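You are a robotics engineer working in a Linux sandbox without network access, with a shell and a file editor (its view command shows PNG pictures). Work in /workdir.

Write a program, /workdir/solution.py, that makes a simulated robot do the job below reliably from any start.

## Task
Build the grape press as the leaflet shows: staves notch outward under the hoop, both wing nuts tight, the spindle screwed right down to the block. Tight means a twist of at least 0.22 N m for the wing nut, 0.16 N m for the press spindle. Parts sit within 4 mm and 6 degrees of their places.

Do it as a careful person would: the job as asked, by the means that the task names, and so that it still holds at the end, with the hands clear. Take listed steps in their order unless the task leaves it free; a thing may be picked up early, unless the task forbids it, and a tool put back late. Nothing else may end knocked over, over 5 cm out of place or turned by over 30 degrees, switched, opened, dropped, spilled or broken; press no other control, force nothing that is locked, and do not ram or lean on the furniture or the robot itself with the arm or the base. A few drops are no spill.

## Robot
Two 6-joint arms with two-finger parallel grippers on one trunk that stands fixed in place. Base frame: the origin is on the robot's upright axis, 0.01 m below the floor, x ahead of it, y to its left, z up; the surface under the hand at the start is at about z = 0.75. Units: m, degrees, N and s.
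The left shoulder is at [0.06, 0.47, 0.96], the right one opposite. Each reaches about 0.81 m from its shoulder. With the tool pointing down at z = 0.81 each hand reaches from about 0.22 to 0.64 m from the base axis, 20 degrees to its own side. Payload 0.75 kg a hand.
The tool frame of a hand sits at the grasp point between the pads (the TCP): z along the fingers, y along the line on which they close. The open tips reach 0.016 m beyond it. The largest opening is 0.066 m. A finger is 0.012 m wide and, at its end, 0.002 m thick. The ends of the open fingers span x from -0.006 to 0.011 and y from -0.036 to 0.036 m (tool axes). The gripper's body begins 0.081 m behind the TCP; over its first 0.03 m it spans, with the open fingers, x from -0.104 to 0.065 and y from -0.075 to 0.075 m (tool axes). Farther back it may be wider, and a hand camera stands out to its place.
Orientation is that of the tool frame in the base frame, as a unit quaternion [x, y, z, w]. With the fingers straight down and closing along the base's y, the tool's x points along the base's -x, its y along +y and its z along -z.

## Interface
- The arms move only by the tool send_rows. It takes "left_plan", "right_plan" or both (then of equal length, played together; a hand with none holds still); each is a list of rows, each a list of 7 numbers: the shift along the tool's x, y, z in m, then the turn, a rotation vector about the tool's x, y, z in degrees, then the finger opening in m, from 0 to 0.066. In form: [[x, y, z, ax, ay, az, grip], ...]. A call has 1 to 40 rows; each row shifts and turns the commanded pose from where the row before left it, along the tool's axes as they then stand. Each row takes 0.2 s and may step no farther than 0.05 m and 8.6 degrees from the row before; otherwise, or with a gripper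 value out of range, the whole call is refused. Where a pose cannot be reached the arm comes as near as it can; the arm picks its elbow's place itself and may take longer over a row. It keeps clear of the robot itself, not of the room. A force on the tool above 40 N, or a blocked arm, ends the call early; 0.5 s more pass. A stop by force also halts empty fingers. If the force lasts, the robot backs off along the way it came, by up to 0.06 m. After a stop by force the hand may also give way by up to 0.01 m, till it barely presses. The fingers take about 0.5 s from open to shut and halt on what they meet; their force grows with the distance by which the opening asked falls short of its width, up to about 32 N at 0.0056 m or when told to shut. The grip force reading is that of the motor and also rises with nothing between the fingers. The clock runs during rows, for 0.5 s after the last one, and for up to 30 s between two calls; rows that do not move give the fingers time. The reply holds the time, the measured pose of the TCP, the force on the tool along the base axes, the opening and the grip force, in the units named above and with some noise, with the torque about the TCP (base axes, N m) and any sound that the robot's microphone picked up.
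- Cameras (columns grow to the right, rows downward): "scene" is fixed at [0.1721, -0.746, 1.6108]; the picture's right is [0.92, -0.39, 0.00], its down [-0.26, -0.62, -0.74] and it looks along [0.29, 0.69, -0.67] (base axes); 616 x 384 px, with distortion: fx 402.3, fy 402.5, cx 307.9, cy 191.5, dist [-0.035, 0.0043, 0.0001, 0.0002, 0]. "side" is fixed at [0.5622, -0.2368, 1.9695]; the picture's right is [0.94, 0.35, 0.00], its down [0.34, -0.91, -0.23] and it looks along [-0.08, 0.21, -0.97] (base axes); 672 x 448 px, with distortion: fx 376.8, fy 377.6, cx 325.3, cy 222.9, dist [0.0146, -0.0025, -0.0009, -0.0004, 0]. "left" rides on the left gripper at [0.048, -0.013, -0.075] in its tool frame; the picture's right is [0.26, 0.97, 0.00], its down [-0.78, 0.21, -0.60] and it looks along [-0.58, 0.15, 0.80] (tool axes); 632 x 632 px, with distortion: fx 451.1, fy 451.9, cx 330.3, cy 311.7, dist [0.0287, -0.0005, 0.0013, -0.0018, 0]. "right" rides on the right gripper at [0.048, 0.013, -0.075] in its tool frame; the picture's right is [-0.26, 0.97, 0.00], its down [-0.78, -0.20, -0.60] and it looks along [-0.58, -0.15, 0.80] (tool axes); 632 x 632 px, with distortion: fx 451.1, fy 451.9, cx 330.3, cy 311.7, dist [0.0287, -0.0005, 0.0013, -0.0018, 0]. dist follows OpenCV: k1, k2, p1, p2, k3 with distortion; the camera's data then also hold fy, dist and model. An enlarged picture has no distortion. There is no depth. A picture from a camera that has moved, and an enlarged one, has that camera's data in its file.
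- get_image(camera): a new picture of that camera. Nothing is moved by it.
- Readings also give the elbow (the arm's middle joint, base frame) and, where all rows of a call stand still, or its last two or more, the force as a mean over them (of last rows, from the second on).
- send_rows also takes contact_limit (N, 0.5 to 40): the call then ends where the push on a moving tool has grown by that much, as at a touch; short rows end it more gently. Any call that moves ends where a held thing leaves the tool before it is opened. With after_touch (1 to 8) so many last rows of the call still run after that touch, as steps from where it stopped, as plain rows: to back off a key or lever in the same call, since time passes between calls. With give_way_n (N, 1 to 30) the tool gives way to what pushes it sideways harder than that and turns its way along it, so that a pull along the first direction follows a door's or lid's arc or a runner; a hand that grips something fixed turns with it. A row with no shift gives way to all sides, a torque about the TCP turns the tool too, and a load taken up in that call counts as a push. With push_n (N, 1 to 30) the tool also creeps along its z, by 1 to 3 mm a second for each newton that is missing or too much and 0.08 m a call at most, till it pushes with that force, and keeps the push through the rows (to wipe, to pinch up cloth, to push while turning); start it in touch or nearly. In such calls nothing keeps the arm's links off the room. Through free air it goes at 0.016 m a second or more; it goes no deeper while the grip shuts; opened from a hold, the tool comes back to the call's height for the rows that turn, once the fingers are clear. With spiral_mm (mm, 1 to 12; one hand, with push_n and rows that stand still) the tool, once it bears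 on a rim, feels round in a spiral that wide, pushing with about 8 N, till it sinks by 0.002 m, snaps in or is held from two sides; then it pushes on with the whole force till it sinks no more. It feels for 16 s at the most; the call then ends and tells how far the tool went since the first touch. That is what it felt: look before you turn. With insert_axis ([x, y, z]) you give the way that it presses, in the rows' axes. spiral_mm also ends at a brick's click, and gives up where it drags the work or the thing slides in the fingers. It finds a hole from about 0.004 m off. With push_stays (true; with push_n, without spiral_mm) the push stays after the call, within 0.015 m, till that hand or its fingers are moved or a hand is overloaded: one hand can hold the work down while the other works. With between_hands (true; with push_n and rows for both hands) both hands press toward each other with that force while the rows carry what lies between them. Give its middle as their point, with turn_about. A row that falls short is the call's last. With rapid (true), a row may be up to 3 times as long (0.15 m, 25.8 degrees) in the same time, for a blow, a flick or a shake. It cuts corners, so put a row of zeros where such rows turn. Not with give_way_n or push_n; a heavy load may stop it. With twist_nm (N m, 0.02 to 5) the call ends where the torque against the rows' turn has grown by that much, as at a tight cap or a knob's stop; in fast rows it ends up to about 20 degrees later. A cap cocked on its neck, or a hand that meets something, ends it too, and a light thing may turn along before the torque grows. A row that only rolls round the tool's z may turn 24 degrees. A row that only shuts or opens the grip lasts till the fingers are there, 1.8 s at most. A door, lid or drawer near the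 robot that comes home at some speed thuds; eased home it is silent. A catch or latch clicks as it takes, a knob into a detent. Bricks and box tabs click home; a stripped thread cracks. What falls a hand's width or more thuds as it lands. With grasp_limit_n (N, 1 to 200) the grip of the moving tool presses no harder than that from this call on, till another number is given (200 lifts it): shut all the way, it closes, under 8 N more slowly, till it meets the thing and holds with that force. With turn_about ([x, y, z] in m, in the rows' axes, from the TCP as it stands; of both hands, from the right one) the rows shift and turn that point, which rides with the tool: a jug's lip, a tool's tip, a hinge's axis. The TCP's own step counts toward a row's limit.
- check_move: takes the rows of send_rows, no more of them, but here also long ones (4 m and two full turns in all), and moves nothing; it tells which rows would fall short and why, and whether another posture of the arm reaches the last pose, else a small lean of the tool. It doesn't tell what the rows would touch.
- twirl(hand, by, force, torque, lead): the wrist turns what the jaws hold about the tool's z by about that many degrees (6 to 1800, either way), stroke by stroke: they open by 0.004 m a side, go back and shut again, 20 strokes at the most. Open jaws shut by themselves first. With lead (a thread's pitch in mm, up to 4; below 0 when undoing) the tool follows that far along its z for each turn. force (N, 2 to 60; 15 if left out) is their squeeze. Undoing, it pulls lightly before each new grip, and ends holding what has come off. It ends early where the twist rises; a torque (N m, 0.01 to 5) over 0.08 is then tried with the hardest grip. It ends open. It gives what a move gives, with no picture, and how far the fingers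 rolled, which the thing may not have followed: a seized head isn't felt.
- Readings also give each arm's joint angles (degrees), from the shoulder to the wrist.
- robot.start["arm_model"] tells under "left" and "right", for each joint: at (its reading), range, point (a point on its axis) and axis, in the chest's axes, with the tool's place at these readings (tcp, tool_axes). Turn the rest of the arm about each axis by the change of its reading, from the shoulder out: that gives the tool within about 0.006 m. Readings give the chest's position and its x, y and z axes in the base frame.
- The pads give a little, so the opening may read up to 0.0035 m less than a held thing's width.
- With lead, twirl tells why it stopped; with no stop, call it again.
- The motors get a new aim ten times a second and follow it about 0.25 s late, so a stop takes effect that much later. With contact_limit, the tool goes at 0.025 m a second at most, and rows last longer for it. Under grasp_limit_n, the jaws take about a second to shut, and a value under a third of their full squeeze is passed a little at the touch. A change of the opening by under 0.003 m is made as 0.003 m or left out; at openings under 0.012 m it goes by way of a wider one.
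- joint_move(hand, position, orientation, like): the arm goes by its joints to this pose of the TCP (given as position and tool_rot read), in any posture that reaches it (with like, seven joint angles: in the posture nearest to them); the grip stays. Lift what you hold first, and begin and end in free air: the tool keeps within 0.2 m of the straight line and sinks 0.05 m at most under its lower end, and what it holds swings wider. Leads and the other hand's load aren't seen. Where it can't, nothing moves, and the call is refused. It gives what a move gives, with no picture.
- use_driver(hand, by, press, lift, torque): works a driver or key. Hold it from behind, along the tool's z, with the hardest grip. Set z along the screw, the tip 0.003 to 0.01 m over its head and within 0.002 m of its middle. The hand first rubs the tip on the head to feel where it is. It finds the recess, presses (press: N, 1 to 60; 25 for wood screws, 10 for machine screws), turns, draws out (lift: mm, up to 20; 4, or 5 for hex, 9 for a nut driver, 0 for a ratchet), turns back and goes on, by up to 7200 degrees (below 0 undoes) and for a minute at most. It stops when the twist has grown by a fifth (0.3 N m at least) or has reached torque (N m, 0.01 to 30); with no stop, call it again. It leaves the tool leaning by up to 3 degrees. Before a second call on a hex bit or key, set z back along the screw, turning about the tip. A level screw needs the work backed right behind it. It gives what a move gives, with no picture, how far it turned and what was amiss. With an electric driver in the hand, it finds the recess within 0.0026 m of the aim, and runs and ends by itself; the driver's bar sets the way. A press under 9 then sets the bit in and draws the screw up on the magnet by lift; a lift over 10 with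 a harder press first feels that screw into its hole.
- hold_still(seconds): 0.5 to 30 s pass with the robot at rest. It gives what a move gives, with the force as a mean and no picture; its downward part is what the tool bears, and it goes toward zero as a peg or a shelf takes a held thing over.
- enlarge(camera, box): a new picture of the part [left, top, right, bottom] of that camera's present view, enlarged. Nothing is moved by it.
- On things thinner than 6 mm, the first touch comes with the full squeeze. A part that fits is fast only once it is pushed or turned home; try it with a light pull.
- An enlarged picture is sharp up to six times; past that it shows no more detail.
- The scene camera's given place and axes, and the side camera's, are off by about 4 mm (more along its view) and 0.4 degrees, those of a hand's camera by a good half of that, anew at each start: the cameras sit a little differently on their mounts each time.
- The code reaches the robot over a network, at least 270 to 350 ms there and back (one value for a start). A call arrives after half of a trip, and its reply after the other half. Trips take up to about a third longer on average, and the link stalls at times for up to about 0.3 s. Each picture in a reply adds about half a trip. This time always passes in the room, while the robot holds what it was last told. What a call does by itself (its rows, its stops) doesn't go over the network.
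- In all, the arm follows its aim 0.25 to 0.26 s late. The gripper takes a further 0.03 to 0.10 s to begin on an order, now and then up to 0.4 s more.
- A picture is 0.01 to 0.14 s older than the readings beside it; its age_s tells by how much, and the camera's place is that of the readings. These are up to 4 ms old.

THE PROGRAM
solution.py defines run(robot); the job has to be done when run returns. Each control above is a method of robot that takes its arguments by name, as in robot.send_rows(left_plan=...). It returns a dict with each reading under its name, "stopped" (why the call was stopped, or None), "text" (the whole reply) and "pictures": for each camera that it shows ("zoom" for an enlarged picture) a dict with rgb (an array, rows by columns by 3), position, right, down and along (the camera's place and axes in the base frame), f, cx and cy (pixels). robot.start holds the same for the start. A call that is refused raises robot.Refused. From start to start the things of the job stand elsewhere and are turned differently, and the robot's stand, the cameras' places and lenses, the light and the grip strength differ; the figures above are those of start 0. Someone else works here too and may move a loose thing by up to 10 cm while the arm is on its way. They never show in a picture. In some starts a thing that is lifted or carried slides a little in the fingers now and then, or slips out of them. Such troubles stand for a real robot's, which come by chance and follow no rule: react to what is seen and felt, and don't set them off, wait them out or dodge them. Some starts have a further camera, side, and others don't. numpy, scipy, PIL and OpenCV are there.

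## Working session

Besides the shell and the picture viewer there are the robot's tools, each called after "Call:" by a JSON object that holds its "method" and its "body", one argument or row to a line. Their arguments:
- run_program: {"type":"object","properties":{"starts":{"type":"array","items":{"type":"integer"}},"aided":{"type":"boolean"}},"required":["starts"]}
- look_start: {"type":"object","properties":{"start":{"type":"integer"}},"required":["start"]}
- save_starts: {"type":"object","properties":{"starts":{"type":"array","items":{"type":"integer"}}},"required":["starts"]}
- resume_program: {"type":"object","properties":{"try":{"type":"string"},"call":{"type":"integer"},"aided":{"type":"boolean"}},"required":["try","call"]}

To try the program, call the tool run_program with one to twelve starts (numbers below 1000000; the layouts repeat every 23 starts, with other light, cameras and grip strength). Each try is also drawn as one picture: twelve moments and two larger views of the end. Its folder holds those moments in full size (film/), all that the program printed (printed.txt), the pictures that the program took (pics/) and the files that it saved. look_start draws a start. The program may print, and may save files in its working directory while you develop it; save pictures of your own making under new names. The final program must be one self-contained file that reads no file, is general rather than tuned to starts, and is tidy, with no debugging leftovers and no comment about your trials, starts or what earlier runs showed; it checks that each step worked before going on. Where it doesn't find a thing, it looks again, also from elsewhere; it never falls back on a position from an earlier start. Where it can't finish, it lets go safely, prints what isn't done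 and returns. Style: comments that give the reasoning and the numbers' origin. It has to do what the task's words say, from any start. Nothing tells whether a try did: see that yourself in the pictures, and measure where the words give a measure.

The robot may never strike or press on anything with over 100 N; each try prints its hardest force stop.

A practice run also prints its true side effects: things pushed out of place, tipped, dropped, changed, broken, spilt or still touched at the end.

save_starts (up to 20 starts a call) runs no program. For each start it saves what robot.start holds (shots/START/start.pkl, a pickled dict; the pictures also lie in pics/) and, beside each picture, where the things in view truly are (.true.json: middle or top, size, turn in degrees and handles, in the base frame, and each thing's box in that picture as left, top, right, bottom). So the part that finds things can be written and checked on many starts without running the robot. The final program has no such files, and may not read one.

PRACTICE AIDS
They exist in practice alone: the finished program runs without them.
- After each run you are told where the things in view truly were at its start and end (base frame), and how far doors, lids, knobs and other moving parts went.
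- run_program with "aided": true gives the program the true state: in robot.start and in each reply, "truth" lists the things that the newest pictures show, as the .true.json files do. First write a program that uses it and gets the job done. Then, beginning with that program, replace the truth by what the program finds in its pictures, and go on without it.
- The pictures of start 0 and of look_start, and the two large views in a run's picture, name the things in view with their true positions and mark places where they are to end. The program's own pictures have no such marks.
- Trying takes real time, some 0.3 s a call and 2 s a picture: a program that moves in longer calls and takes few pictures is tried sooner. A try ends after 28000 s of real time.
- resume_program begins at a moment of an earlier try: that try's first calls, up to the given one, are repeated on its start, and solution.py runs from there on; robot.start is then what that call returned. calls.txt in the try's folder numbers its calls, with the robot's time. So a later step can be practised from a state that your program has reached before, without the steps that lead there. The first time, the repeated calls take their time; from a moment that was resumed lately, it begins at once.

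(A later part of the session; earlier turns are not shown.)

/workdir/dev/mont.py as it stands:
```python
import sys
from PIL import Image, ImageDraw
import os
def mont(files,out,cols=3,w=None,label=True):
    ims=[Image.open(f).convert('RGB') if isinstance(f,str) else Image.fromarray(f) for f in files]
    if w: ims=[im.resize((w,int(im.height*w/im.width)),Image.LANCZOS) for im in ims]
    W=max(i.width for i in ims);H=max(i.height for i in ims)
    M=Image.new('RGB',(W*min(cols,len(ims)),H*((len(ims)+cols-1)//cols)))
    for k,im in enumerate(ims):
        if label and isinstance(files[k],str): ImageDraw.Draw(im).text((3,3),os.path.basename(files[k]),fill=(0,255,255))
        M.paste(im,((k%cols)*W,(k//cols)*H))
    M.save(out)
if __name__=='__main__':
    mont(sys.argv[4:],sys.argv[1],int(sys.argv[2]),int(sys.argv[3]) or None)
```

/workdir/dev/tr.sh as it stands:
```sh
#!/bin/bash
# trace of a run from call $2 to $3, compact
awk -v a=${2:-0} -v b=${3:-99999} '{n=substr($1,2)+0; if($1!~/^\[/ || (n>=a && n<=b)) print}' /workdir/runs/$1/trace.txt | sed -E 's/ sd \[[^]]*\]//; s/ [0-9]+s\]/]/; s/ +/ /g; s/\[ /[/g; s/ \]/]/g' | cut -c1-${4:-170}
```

```bash
cd /workdir && dev/tr.sh 023_start22 0 9999 200 | grep -v "resume\|CKPT low" | sed -E 's/ q \[.*//' | tail -60
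```

```text
[157] check_place sup 0.39 n 184 [1.7 1.1 -0.9 -0.2 -0. -0.4]
[157] TAKE press spindle True right 52.6 [0. 0. 77.] cost 3.5 goal 19 at [450.8 -338.9 758.9] ([0.451, -0.333, 0.761], -173.0, 74, [0.716, 0.806])
[159] settle True 1 [-0. 1.4 0.2 0.2 0.2 0.3]
[160] check_place sup 0.54 n 201 [-1.6 -0.6 0.8 0.3 -0.1 0.3]
[161] settle True 1 [1. 1.5 -0.4 0.3 -0.1 0.1]
[162] check_place sup 0.60 n 240 [-0. -0.8 0. -0.6 -0. -0.]
[163] settle True 1 [0.7 0.3 0.3 0.5 0. -0.2]
[166] check_hold sup 0.62 n 166 [0.2 0.7 0.3 0.1 -0.3 0.2]
[166] check_hold sup 0.62 n 166 [0.2 0.7 0.2 0.9 -0.4 0.7]
[166] held True gap 51.1
[166] PUT 19 2.0 [506.7 0.1 930.8 -0. -0. -174.6]
[166] CKPT held real 221 cpu 1
[168] settle True 1 [0.3 -1. -1.9 -0.3 -0.2 0.3]
[171] check_hold sup 0.46 n 406 [1.1 -1.1 0. 1.8 2.6 1.6]
[171] check_hold sup 0.52 n 408 [1.4 -1.1 0.1 4.3 2.1 2.7]
[177] settle True 6 [-0.1 -0. -0.7 0.5 0. 0.2]
[178] lower [-0.3 -1.2 5.4 -0.5 0.3 0.3]
[184] check_hold sup 0.55 n 391 [-0.9 -0.2 -0. 1.4 -1.2 0.3]
[184] check_hold sup 0.58 n 389 [-0.9 -0.2 -0.1 2.4 -1.2 0.8]
[184] misfit [7.8 5.1 2.2 19.]
[186] settle True 1 [-0.2 0.9 0.8 -0.1 0.2 0.]
[189] check_hold sup 0.51 n 414 [0.7 0.1 -0.1 0.5 1.6 0.6]
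[189] check_hold sup 0.55 n 413 [0.9 0.1 -0.2 1.6 2. 1.3]
[193] settle True 4 [0.5 -0.1 -0.9 -0.1 -0. 0.2]
[194] lower [-0.4 0. -0.8 0. 0. 0.1]
[200] check_hold sup 0.52 n 362 [-0.4 0.1 -0.3 0.5 0.5 -0.]
[200] check_hold sup 0.53 n 362 [-0.4 0.1 -0.3 0.9 0.5 0.2]
[200] misfit [2.9 -14.8 1.8 19.4]
[202] settle True 1 [-0.6 0.4 0. 0.1 0.1 -0.1]
[205] check_hold sup 0.48 n 418 [0.5 -0.1 0.4 0.2 -0.1 0.5]
[205] check_hold sup 0.51 n 417 [1. -0.3 0.3 1.3 -0.4 1.4]
[210] settle True 5 [-0.3 0.4 -0.7 0.5 0.5 0.1]
[211] lower [0.5 -0.6 1.5 -0.3 -0.2 0.3]
[217] check_hold sup 0.42 n 373 [-1.3 0.4 2.5 1.9 0.3 -0.5]
[217] check_hold sup 0.52 n 371 [-1. 0.4 2.5 6.1 3.3 3.4]
[217] misfit [3.9 -9.3 4.9 8.1]
[221] settle True 3 [1.1 0.4 0.1 0.4 0.4 0.2]
[224] check_hold sup 0.52 n 428 [0.7 0.1 -0.3 0.6 0.7 -0.9]
[224] check_hold sup 0.51 n 427 [0.8 0.1 -0.3 1. 0.7 -0.7]
[232] settle False 8 [0.8 -1. -1.9 -0.2 0.3 0.3]
[233] ! send_rows stopped in row 5 (right hand): the force on the tool passed its limit at 40 N (the readings are from after the stop); the commanded pose is now the measured one
[233] lower [0.1 0.8 -2.8 0.3 -0.4 0.1]
[239] check_hold sup 0.50 n 462 [0.3 0. -0.2 0.4 0.8 0.3]
[239] check_hold sup 0.51 n 463 [0.3 0. -0.2 0.8 0.8 0.5]
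[239] misfit [1.2 -2.5 1.2 0.5]
[240] started True ([0.508, 0.006, 0.972], -145.0, 2, [0.93, 1.015])
[242] CKPT started real 348 cpu 5
[246] check_thread sup 0.20 n 236 [-0.1 -0.1 1.1 -0. 0.1 24.1]
[246] Traceback (most recent call last):
 File "solution.py", line 1438, in run
 try: f(Rec(robot))
 ~^^^^^^^^^^^^
 File "solution.py", line 1491, in run
 arm,st,S=job.take_stance(th,arm,st);z=th.pose[2,3]-axis[2];y0=tr(th.kind.name,axis)[1];QUIET.add('check_thread')
 ~~~~~~~~~~~~~~~^^^^^^^^^^^
 File "solution.py", line 1349, in take_stance
 raise Trouble(f'the {thing.kind.name} is off its thread')
<run_path>.Trouble: the press spindle is off its thread

[246] END real 353 cpu 5
```

```bash
cd /workdir/runs/023_start22 && rm -f /tmp/m.png; python3 ../../dev/mont.py /tmp/m.png 3 600 $(ls d0162*; ls d0189*| tail -3; ls d0200* | tail -3 | head -1; ls d0246*)
```

```text
(no output)
```

View /tmp/m.png

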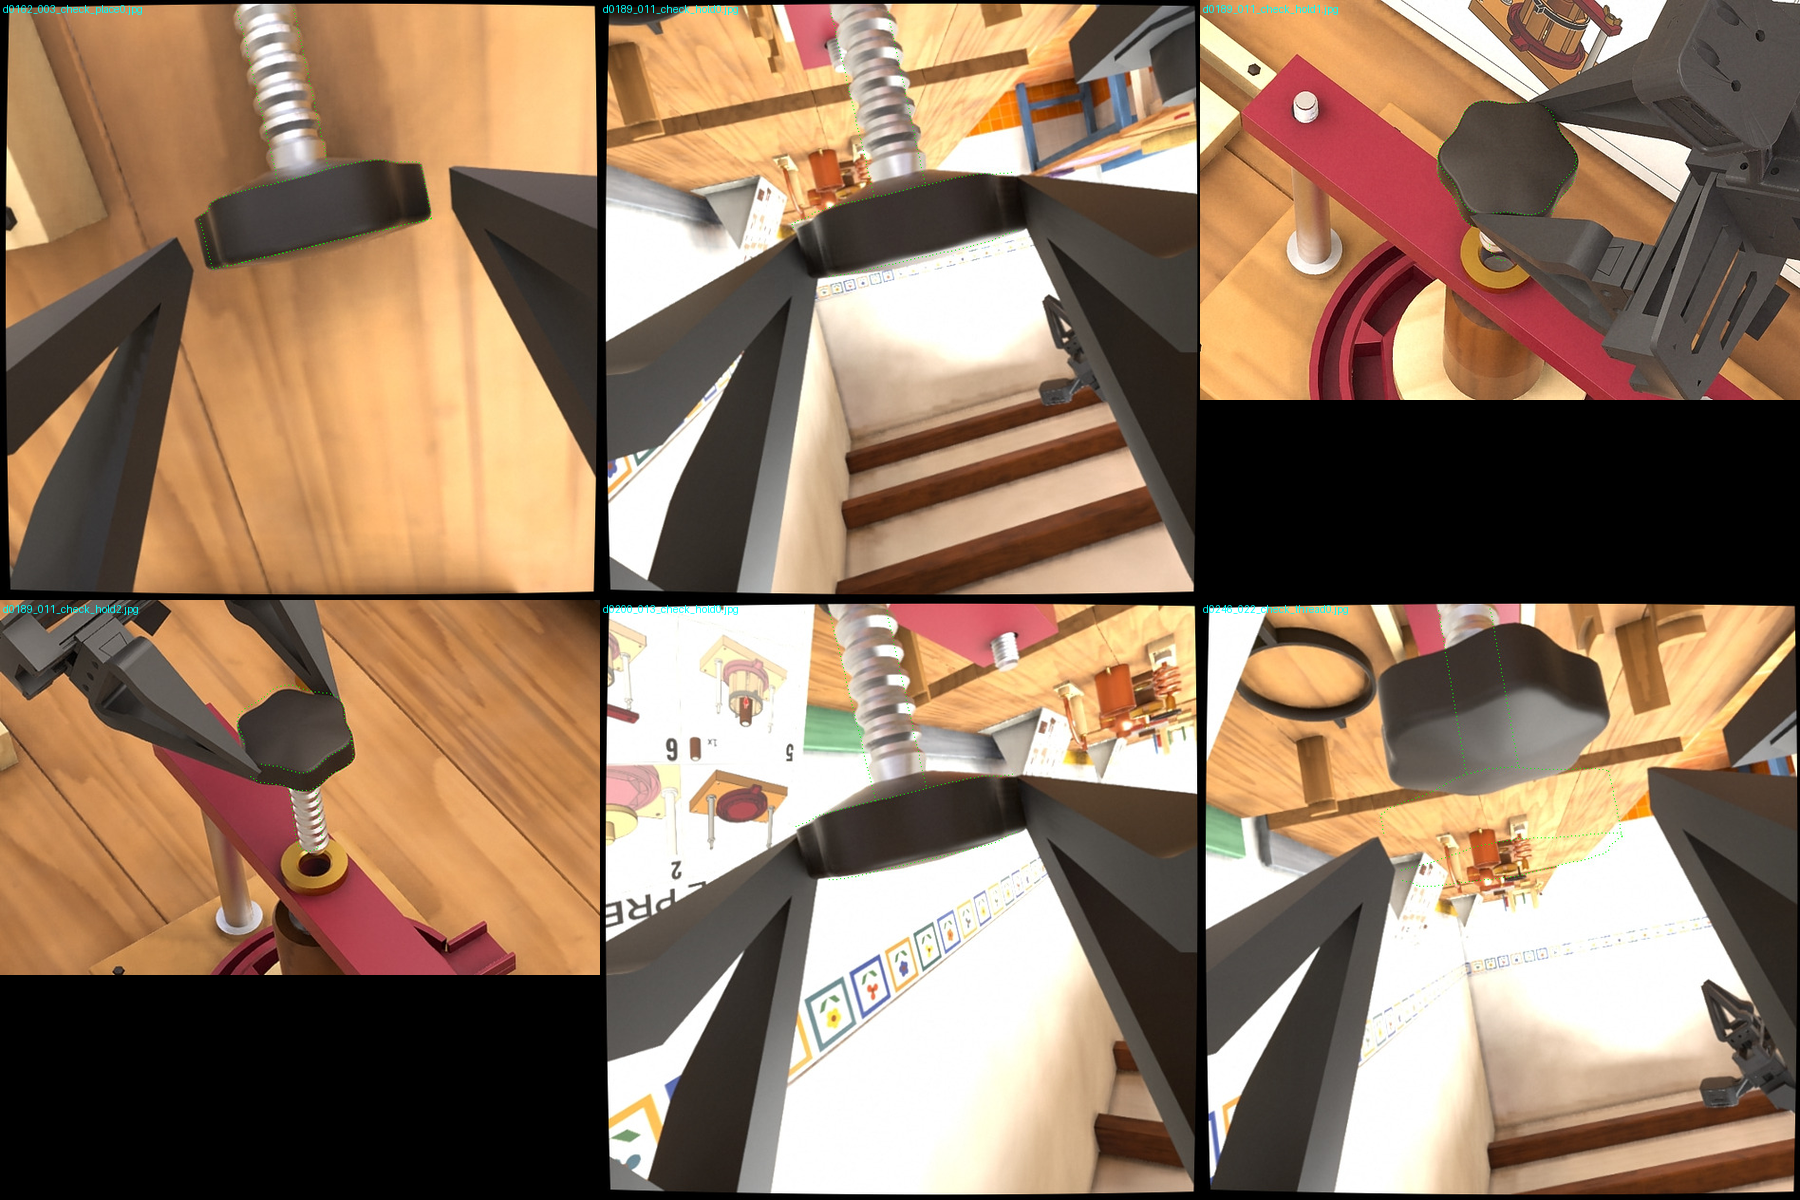

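```bash
cd /workdir; wc -l src/*.py dev/*.py; cat src/p1_shapes.py
```

```text
   303 src/p1_shapes.py
   189 src/p2_vision.py
   299 src/p3_arm.py
   243 src/p4_plan.py
   107 src/p5_find.py
   114 src/p6_job.py
   122 src/p7_screw.py
    47 dev/base0.py
     6 dev/build.py
  1377 dev/core.py
     9 dev/ed.py
    47 dev/g0.py
    33 dev/kin.py
    14 dev/mont.py
    70 dev/off.py
    35 dev/plantest.py
    62 dev/tools.py
   154 dev/v0.py
    36 dev/x1.py
    16 dev/x2.py
    20 dev/x3.py
  3303 total
"""Build the grape press with two soft, roughly calibrated arms.

The plan follows the leaflet: plate, eight staves, hoop, block, beam, wing nuts, spindle.

* Every thing has a mesh, and is found by laying the mesh's outline on the edges in pictures.
* The press base is screwed down, so it serves as the calibration target: pictures of it tell
  how far each arm and camera truly is from its readings.
* Grasps are chosen so that both ends of a carry are in reach and clear of everything else.
  Where no such grasp exists, the part is set down on a free spot and taken anew.
* The press stands too far off for an upright tool, so threads are turned by swinging the
  leaning hand round the thread's axis, stroke by stroke.

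Lengths are in mm and angles in degrees; only calls to the robot use metres. A pose is a 4 x 4
matrix. The sizes of the parts come from fitting these meshes to close pictures of them.
"""
import itertools
from collections import namedtuple

import cv2
import numpy as np
from numpy.linalg import inv, norm
from scipy.spatial.transform import Rotation

X, Y, Z = np.eye(3)
ORIGIN = np.zeros(3)


class Trouble(Exception):
    """A step did not work; the text says which."""


# ---------------------------------------------------------------------------------------------
# Poses. All helpers also take stacks of vectors or poses.
# ---------------------------------------------------------------------------------------------

def shift(by):
    by = np.asarray(by, float)
    pose = np.zeros(by.shape[:-1] + (4, 4)) + np.eye(4)
    pose[..., :3, 3] = by
    return pose


def turn(by, about=ORIGIN):
    """The pose that turns by a rotation vector about a point."""
    by = np.asarray(by, float)
    rot = Rotation.from_rotvec(by.reshape(-1, 3), degrees=True).as_matrix().reshape(by.shape + (3,))
    pose = shift(about - rot @ about)
    pose[..., :3, :3] = rot
    return pose


def yaw(angle, about=ORIGIN):
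    return turn(np.multiply.outer(angle, Z), about)


def twist(six):
    """The pose for three shifts and a rotation vector."""
    return shift(six[..., :3]) @ turn(six[..., 3:])


def untwist(pose):
    rot = Rotation.from_matrix(pose[..., :3, :3]).as_rotvec(degrees=True)
    return np.concatenate([pose[..., :3, 3], rot], -1)


def place_of(pose):
    return pose[..., :3, 3]


def apply(pose, points):
    points = np.asarray(points)
    offset = place_of(pose) if points.ndim == 1 else place_of(pose)[..., None, :]
    return points @ np.swapaxes(pose[..., :3, :3], -1, -2) + offset


def heading(vector):
    return np.degrees(np.arctan2(vector[..., 1], vector[..., 0]))


def lean(pose):
    """The angle between a pose's z and the vertical."""
    return np.degrees(np.arccos(np.clip(pose[..., 2, 2], -1, 1)))


def wrap(angle, period=360):
    return (angle + period / 2) % period - period / 2


# ---------------------------------------------------------------------------------------------
# Meshes (for seeing) and solids (for keeping clear)
# ---------------------------------------------------------------------------------------------

def lathe(profile, at=(0, 0), n=24):
    """A loft (a stack of rings of points) from (radius, height) pairs."""
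    a = np.arange(n) * 2 * np.pi / n
    grow = 1 + (np.pi / n) ** 2 / 3  # gives the polygon the circle's mean radius
    return np.array([np.c_[at[0] + grow * r * np.cos(a), at[1] + grow * r * np.sin(a), np.full(n, z)]
                     for r, z in profile])


def prism(corners, z0, z1):
    corners = np.array(corners, float)
    middle = 0 * corners + corners.mean(0)
    return np.array([np.c_[ring, np.full(len(ring), z)]
                     for ring, z in ((middle, z0), (corners, z0), (corners, z1), (middle, z1))])


def slab(corners, half_width):
    """A prism along y, from corners in x and z."""
    return prism(corners, -half_width, half_width)[..., [0, 2, 1]] * [1, -1, 1]


def cuboid(x0, x1, y0, y1, z0, z1):
    return prism([(x0, y0), (x1, y0), (x1, y1), (x0, y1)], z0, z1)


class Mesh:
    """Quads with their normals, and edges as (end, end, normal of one face, of the other)."""

    def __init__(self, lofts):
        quads, normals, edges = [], [], []
        for loft in lofts:
            beside = np.roll(loft, -1, 1)
            quad = np.stack([loft[:-1], beside[:-1], beside[1:], loft[1:]], 2)
            normal = np.cross(quad[:, :, 2] - quad[:, :, 0], quad[:, :, 3] - quad[:, :, 1])
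            normal /= norm(normal, axis=2, keepdims=True) + 1e-12
            quads.append(quad.reshape(-1, 4, 3))
            normals.append(normal.reshape(-1, 3))
            edges.append(np.stack([loft[1:-1], beside[1:-1], normal[:-1], normal[1:]], 2))
            edges.append(np.stack([beside[:-1], beside[1:], normal, np.roll(normal, -1, 1)], 2))
        self.quads, self.normals = np.concatenate(quads), np.concatenate(normals)
        self.edges = np.concatenate([edge.reshape(-1, 4, 3) for edge in edges])
        self.sharp = (self.edges[:, 2] * self.edges[:, 3]).sum(1) < 0.8
        self.corners = np.unique(self.quads.reshape(-1, 3).round(2), axis=0)
        self.middle = (self.corners.min(0) + self.corners.max(0)) / 2
        self.radius = norm(self.corners - self.middle, axis=1).max()

    def dots(self, spacing):
        """Points all over the surface: of each cell of a grid, the outermost."""
        dots = []
        for a, b, c, d in self.quads:
            s = np.linspace(0, 1, int(2 * max(norm(b - a), norm(c - d)) / spacing) + 2)[:, None, None]
            t = np.linspace(0, 1, int(2 * max(norm(d - a), norm(c - b)) / spacing) + 2)[:, None]
            dots.append(((a + s * (b - a)) * (1 - t) + (d + s * (c - d)) * t).reshape(-1, 3))
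        dots = np.concatenate(dots)
        dots = dots[np.argsort(-norm(dots - self.middle, axis=1))]
        return dots[np.unique(np.round(dots / spacing).astype(int), axis=0, return_index=True)[1]]


def box(x0, x1, y0, y1, z0, z1):
    return 'box', np.float32([x0, y0, z0]), np.float32([x1, y1, z1]), None


def tube(r0, r1, z0, z1, y=0):
    """A tube along z; with r0 = 0, a cylinder."""
    return 'tube', np.float32([r0 or -r1, z0]), np.float32([r1, z1]), y


def distance(solid, x, y, z):
    """How far points are from a solid; below 0 inside it."""
    form, low, high, axis_y = solid
    coords = (x, y, z) if form == 'box' else (np.sqrt(x * x + (y - axis_y) ** 2), z)
    beyond = [np.maximum(a - c, c - b) for a, b, c in zip(low, high, coords)]
    return np.sqrt(sum(np.maximum(b, 0) ** 2 for b in beyond)) + np.minimum(np.max(beyond, 0), 0)


# ---------------------------------------------------------------------------------------------
# The things. Each has its origin under its middle when it stands as in the finished press.
# ---------------------------------------------------------------------------------------------

# Heights above the table, in the press; its x points away from the spout, the posts lie on y.
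BOARD_TOP, POCKET_FLOOR, TRAY_TOP, COLLAR_TOP, STUD_TOP = 29.2, 36, 53.6, 165.3, 192.4
POST_Y, STAVE_RADIUS = 105, 54.8
# Heights in the parts.
PLATE_THICK, PLATE_HIGH, STAVE_STEP, STAVE_HIGH, BLOCK_HIGH = 11.8, 41, 81, 95, 85.2
BEAM_THICK, BOSS_TOP, KNOB_FOOT, KNOB_TOP, HOLDER_HIGH = 16, 22, 70.6, 83, 28.4


def base_mesh():
    lofts = [cuboid(-85, 85, -130, 130, 1, BOARD_TOP), cuboid(-104.7, -80, -11, 11, BOARD_TOP, POCKET_FLOOR),
             lathe([(0, BOARD_TOP), (82, BOARD_TOP), (82, 45.8), (77.5, 45.8), (77.5, POCKET_FLOOR),
                    (67.9, POCKET_FLOOR), (67.9, TRAY_TOP), (62.1, TRAY_TOP), (62.1, POCKET_FLOOR),
                    (0, POCKET_FLOOR)], n=48)]
    # The pockets lie between a ring and an octagon, parted by wedges.
    corners = yaw(22.5 + 45 * np.arange(8))
    lofts.append(prism(apply(corners, 51.3 * X)[:, :2], POCKET_FLOOR, TRAY_TOP))
    wedge = prism([(50.4, -1.46), (61.9, -6.33), (61.9, 6.33), (50.4, 1.46)], POCKET_FLOOR, TRAY_TOP)
    lofts += [wedge @ corner[:3, :3].T for corner in corners]
    for side in (-1, 1):
        lofts.append(lathe([(0, BOARD_TOP), (13, BOARD_TOP), (13, 36), (8, 36), (8, 161.5), (11.1, 161.5),
                            (11.1, COLLAR_TOP), (4.75, COLLAR_TOP), (4.75, STUD_TOP - 1),
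                            (3.85, STUD_TOP), (0, STUD_TOP)], (0, side * POST_Y)))
        lofts.append(cuboid(-104.7, -80, side * 12.5 - 1.5, side * 12.5 + 1.5, BOARD_TOP, 41))
    return Mesh(lofts)


def stave_mesh():
    """Flat towards -x; rounded and notched at the top towards +x, which is to face outward."""
    def section(apex, radius):
        arc = [(apex - radius + np.sqrt(radius ** 2 - y ** 2), y) for y in np.linspace(-17.1, 17.1, 9)]
        return [(-7, 17.1), (-7, -17.1)] + arc
    return Mesh([np.concatenate([prism(section(7, 57), 1, STAVE_STEP)[:3],
                                 prism(section(1.15, 55), STAVE_STEP, STAVE_HIGH)[1:]])])


def hoop_mesh():
    wall = [(58.4, 0), (62.5, 0), (62.5, 14), (58.4, 14)]
    return Mesh([lathe(wall + wall[:2], n=48),
                 cuboid(62, 82.5, -3.9, 3.9, 0, 14), cuboid(-82.5, -62, -3.9, 3.9, 0, 14)])


def beam_mesh():
    boss = [(0, BEAM_THICK), (16, BEAM_THICK), (16, BOSS_TOP), (8.8, BOSS_TOP), (7.4, 20), (7.4, BEAM_THICK)]
    hole = [(5.7, BEAM_THICK + 0.05), (5.6, BEAM_THICK + 0.05), (5.6, 0)]
    return Mesh([cuboid(-18, 18, -125, 125, 0, BEAM_THICK), lathe(boss),
                 lathe(hole, (0, POST_Y)), lathe(hole, (0, -POST_Y))])


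def nut_mesh():
    wing = slab([(8.7, 3.6), (19.9, 10.4), (20.5, 11.4), (20.6, 22.4), (13.8, 22.5), (7.5, 12.4)], 2.2)
    return Mesh([lathe([(5.1, 0), (10.5, 0), (9, 12.7), (5.1, 12.7), (5.1, 0)]), wing, wing * [-1, -1, 1]])


def spindle_mesh():
    knob = lathe([(0, KNOB_FOOT), (26.3, KNOB_FOOT), (26.3, KNOB_TOP), (0, KNOB_TOP)], n=36)
    knob[..., :2] *= (1 - 0.065 * (1 - np.cos(np.arange(36) * np.pi / 3)))[:, None]  # six lobes
    return Mesh([knob, lathe([(0, 0), (4, 0), (6, 3), (6, KNOB_FOOT)], n=16)])


class Kind:
    """What things of one kind share.

    period: the turn about z after which it looks the same (0 for round things).
    pinches: (point between the fingertips, line on which they close, width).
    tips: the turns from upright that give the ways it can lie on the table.
    """

    def __init__(self, name, mesh, solids, period=360, pinches=(), tips=(ORIGIN,), kg=0.04):
        self.name, self.mesh, self.solids, self.period = name, mesh, solids, period
        self.pinches, self.kg = pinches, kg
        self.dots = mesh.dots(8 if pinches else 20)
        self.rests = [shift(-apply(tip, mesh.corners)[:, 2].min() * Z) @ tip
                      for tip in turn(tips) @ shift(-mesh.middle[2] * Z)]


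def across(height, width, angles):
    """Pinches across the z axis."""
    return [(height * Z, apply(yaw(angle), X), width) for angle in angles]


BASE = Kind('press base', base_mesh(),
            [box(-85, 85, -130, 130, 0, BOARD_TOP), box(-105, -80, -14, 14, BOARD_TOP, 41),
             tube(0, 82, 0, 46), tube(0, 68, 0, TRAY_TOP)]
            + [tube(0, r, z0, z1, y) for y in (-POST_Y, POST_Y)
               for r, z0, z1 in ((8, 0, 162), (11, 161, COLLAR_TOP), (5, COLLAR_TOP, STUD_TOP))])
PLATE = Kind('pressing plate',
             Mesh([lathe([(0, 1.2), (45.3, 1.2), (45.3, PLATE_THICK), (12, PLATE_THICK), (12, 37.8),
                          (10.1, PLATE_HIGH), (0, PLATE_HIGH)], n=36)]),
             [tube(0, 45.3, 0, PLATE_THICK), tube(0, 12, 0, PLATE_HIGH)], 0, across(28, 24, range(0, 180, 15)))
STAVE = Kind('oak stave', stave_mesh(),
             [box(-7, 4.5, -17.1, 17.1, 0, STAVE_STEP), box(-7, 7, -10, 10, 0, STAVE_STEP),
              box(-7, 0.5, -17.1, 17.1, 0, STAVE_HIGH)], 360,
             [((-0.4, y, 73), X, 13.6) for y in (-9, 0, 9)] + [((-3, y, 88.5), X, 8) for y in (-6, 0, 6)]
             + [((-1.5, 0, 74), Y, 34.2), ((-4.3, 0, 89), Y, 34.2)],
             [ORIGIN, -90 * Y, 90 * Y, 90 * X, -90 * X])
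HOOP = Kind('iron hoop', hoop_mesh(),
            [tube(58.4, 62.5, 0, 14), box(62, 82.5, -3.9, 3.9, 0, 14), box(-82.5, -62, -3.9, 3.9, 0, 14)],
            180, [((x, 0, 7), Y, 7.8) for x in (-73, 73)]
            + [(60.45 * way + 7 * Z, way, 4.1) for way in apply(yaw(np.arange(0, 360, 7.5)), X)], kg=0.2)
BLOCK = Kind('pressing block',
             Mesh([lathe([(0, 0), (22.8, 0), (22.8, 80.2), (21.1, 83.2), (14.1, 83.2), (14.1, BLOCK_HIGH),
                          (0, BLOCK_HIGH)], n=32)]),
             [tube(0, 22.8, 0, BLOCK_HIGH)], 0, across(68, 45.6, range(0, 180, 15)), [ORIGIN, 90 * X], 0.1)
BEAM = Kind('press beam', beam_mesh(),
            [box(-18, 18, -125, 125, 0, BEAM_THICK), tube(0, 16, 0, BOSS_TOP)], 180,
            across(8, 36, [0]) + across(20.5, 32, range(15, 180, 15)), kg=0.3)
NUT = Kind('wing nut', nut_mesh(), [tube(0, 10, 0, 12.7), box(-20.6, 20.6, -2.2, 2.2, 8, 22.5)], 180,
           across(7, 19.4, [90]))
SPINDLE = Kind('press spindle', spindle_mesh(), [tube(0, 6, 0, 71), tube(0, 26.3, KNOB_FOOT, KNOB_TOP)], 60,
               across(77, 52.6, [0, 60, 120]) + across(58, 12, range(0, 180, 30)), [74 * X, ORIGIN], 0.1)
RACK = Kind('stave rack', Mesh([cuboid(*span, -125, 125, 1, 18) for span in ((-65, -53), (-37, 37), (53, 65))]),
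            [box(*span, -125, 125, 0, 20) for span in ((-65, -53), (-37, 37), (53, 65))], 180)
HOLDER = Kind('spindle holder',
              Mesh([cuboid(-22, 22, -30, 30, 1, HOLDER_HIGH),
                    lathe([(7.3, HOLDER_HIGH + 0.05), (7.2, HOLDER_HIGH + 0.05), (7.2, 1)])]),
              [box(-22, 22, -30, 30, 0, 30)], 180)
LEAFLET = Kind('leaflet', Mesh([slab([(0, 0), (3, 0), (151, 268), (148, 268)], 211)]),
               [box(0.55 * z, 193, -211, 211, z, z + 27) for z in range(0, 268, 27)])


class Thing:
    def __init__(self, kind, pose, seat=None):
        self.kind, self.pose = kind, pose
        self.rest = None  # which of its kind's rests it last had on the table
        self.seat = seat  # its pose in the finished press, once it is there

    @property
    def body(self):
        return self.kind.mesh, self.pose

    @property
    def middle(self):
        return apply(self.pose, self.kind.mesh.middle)
```

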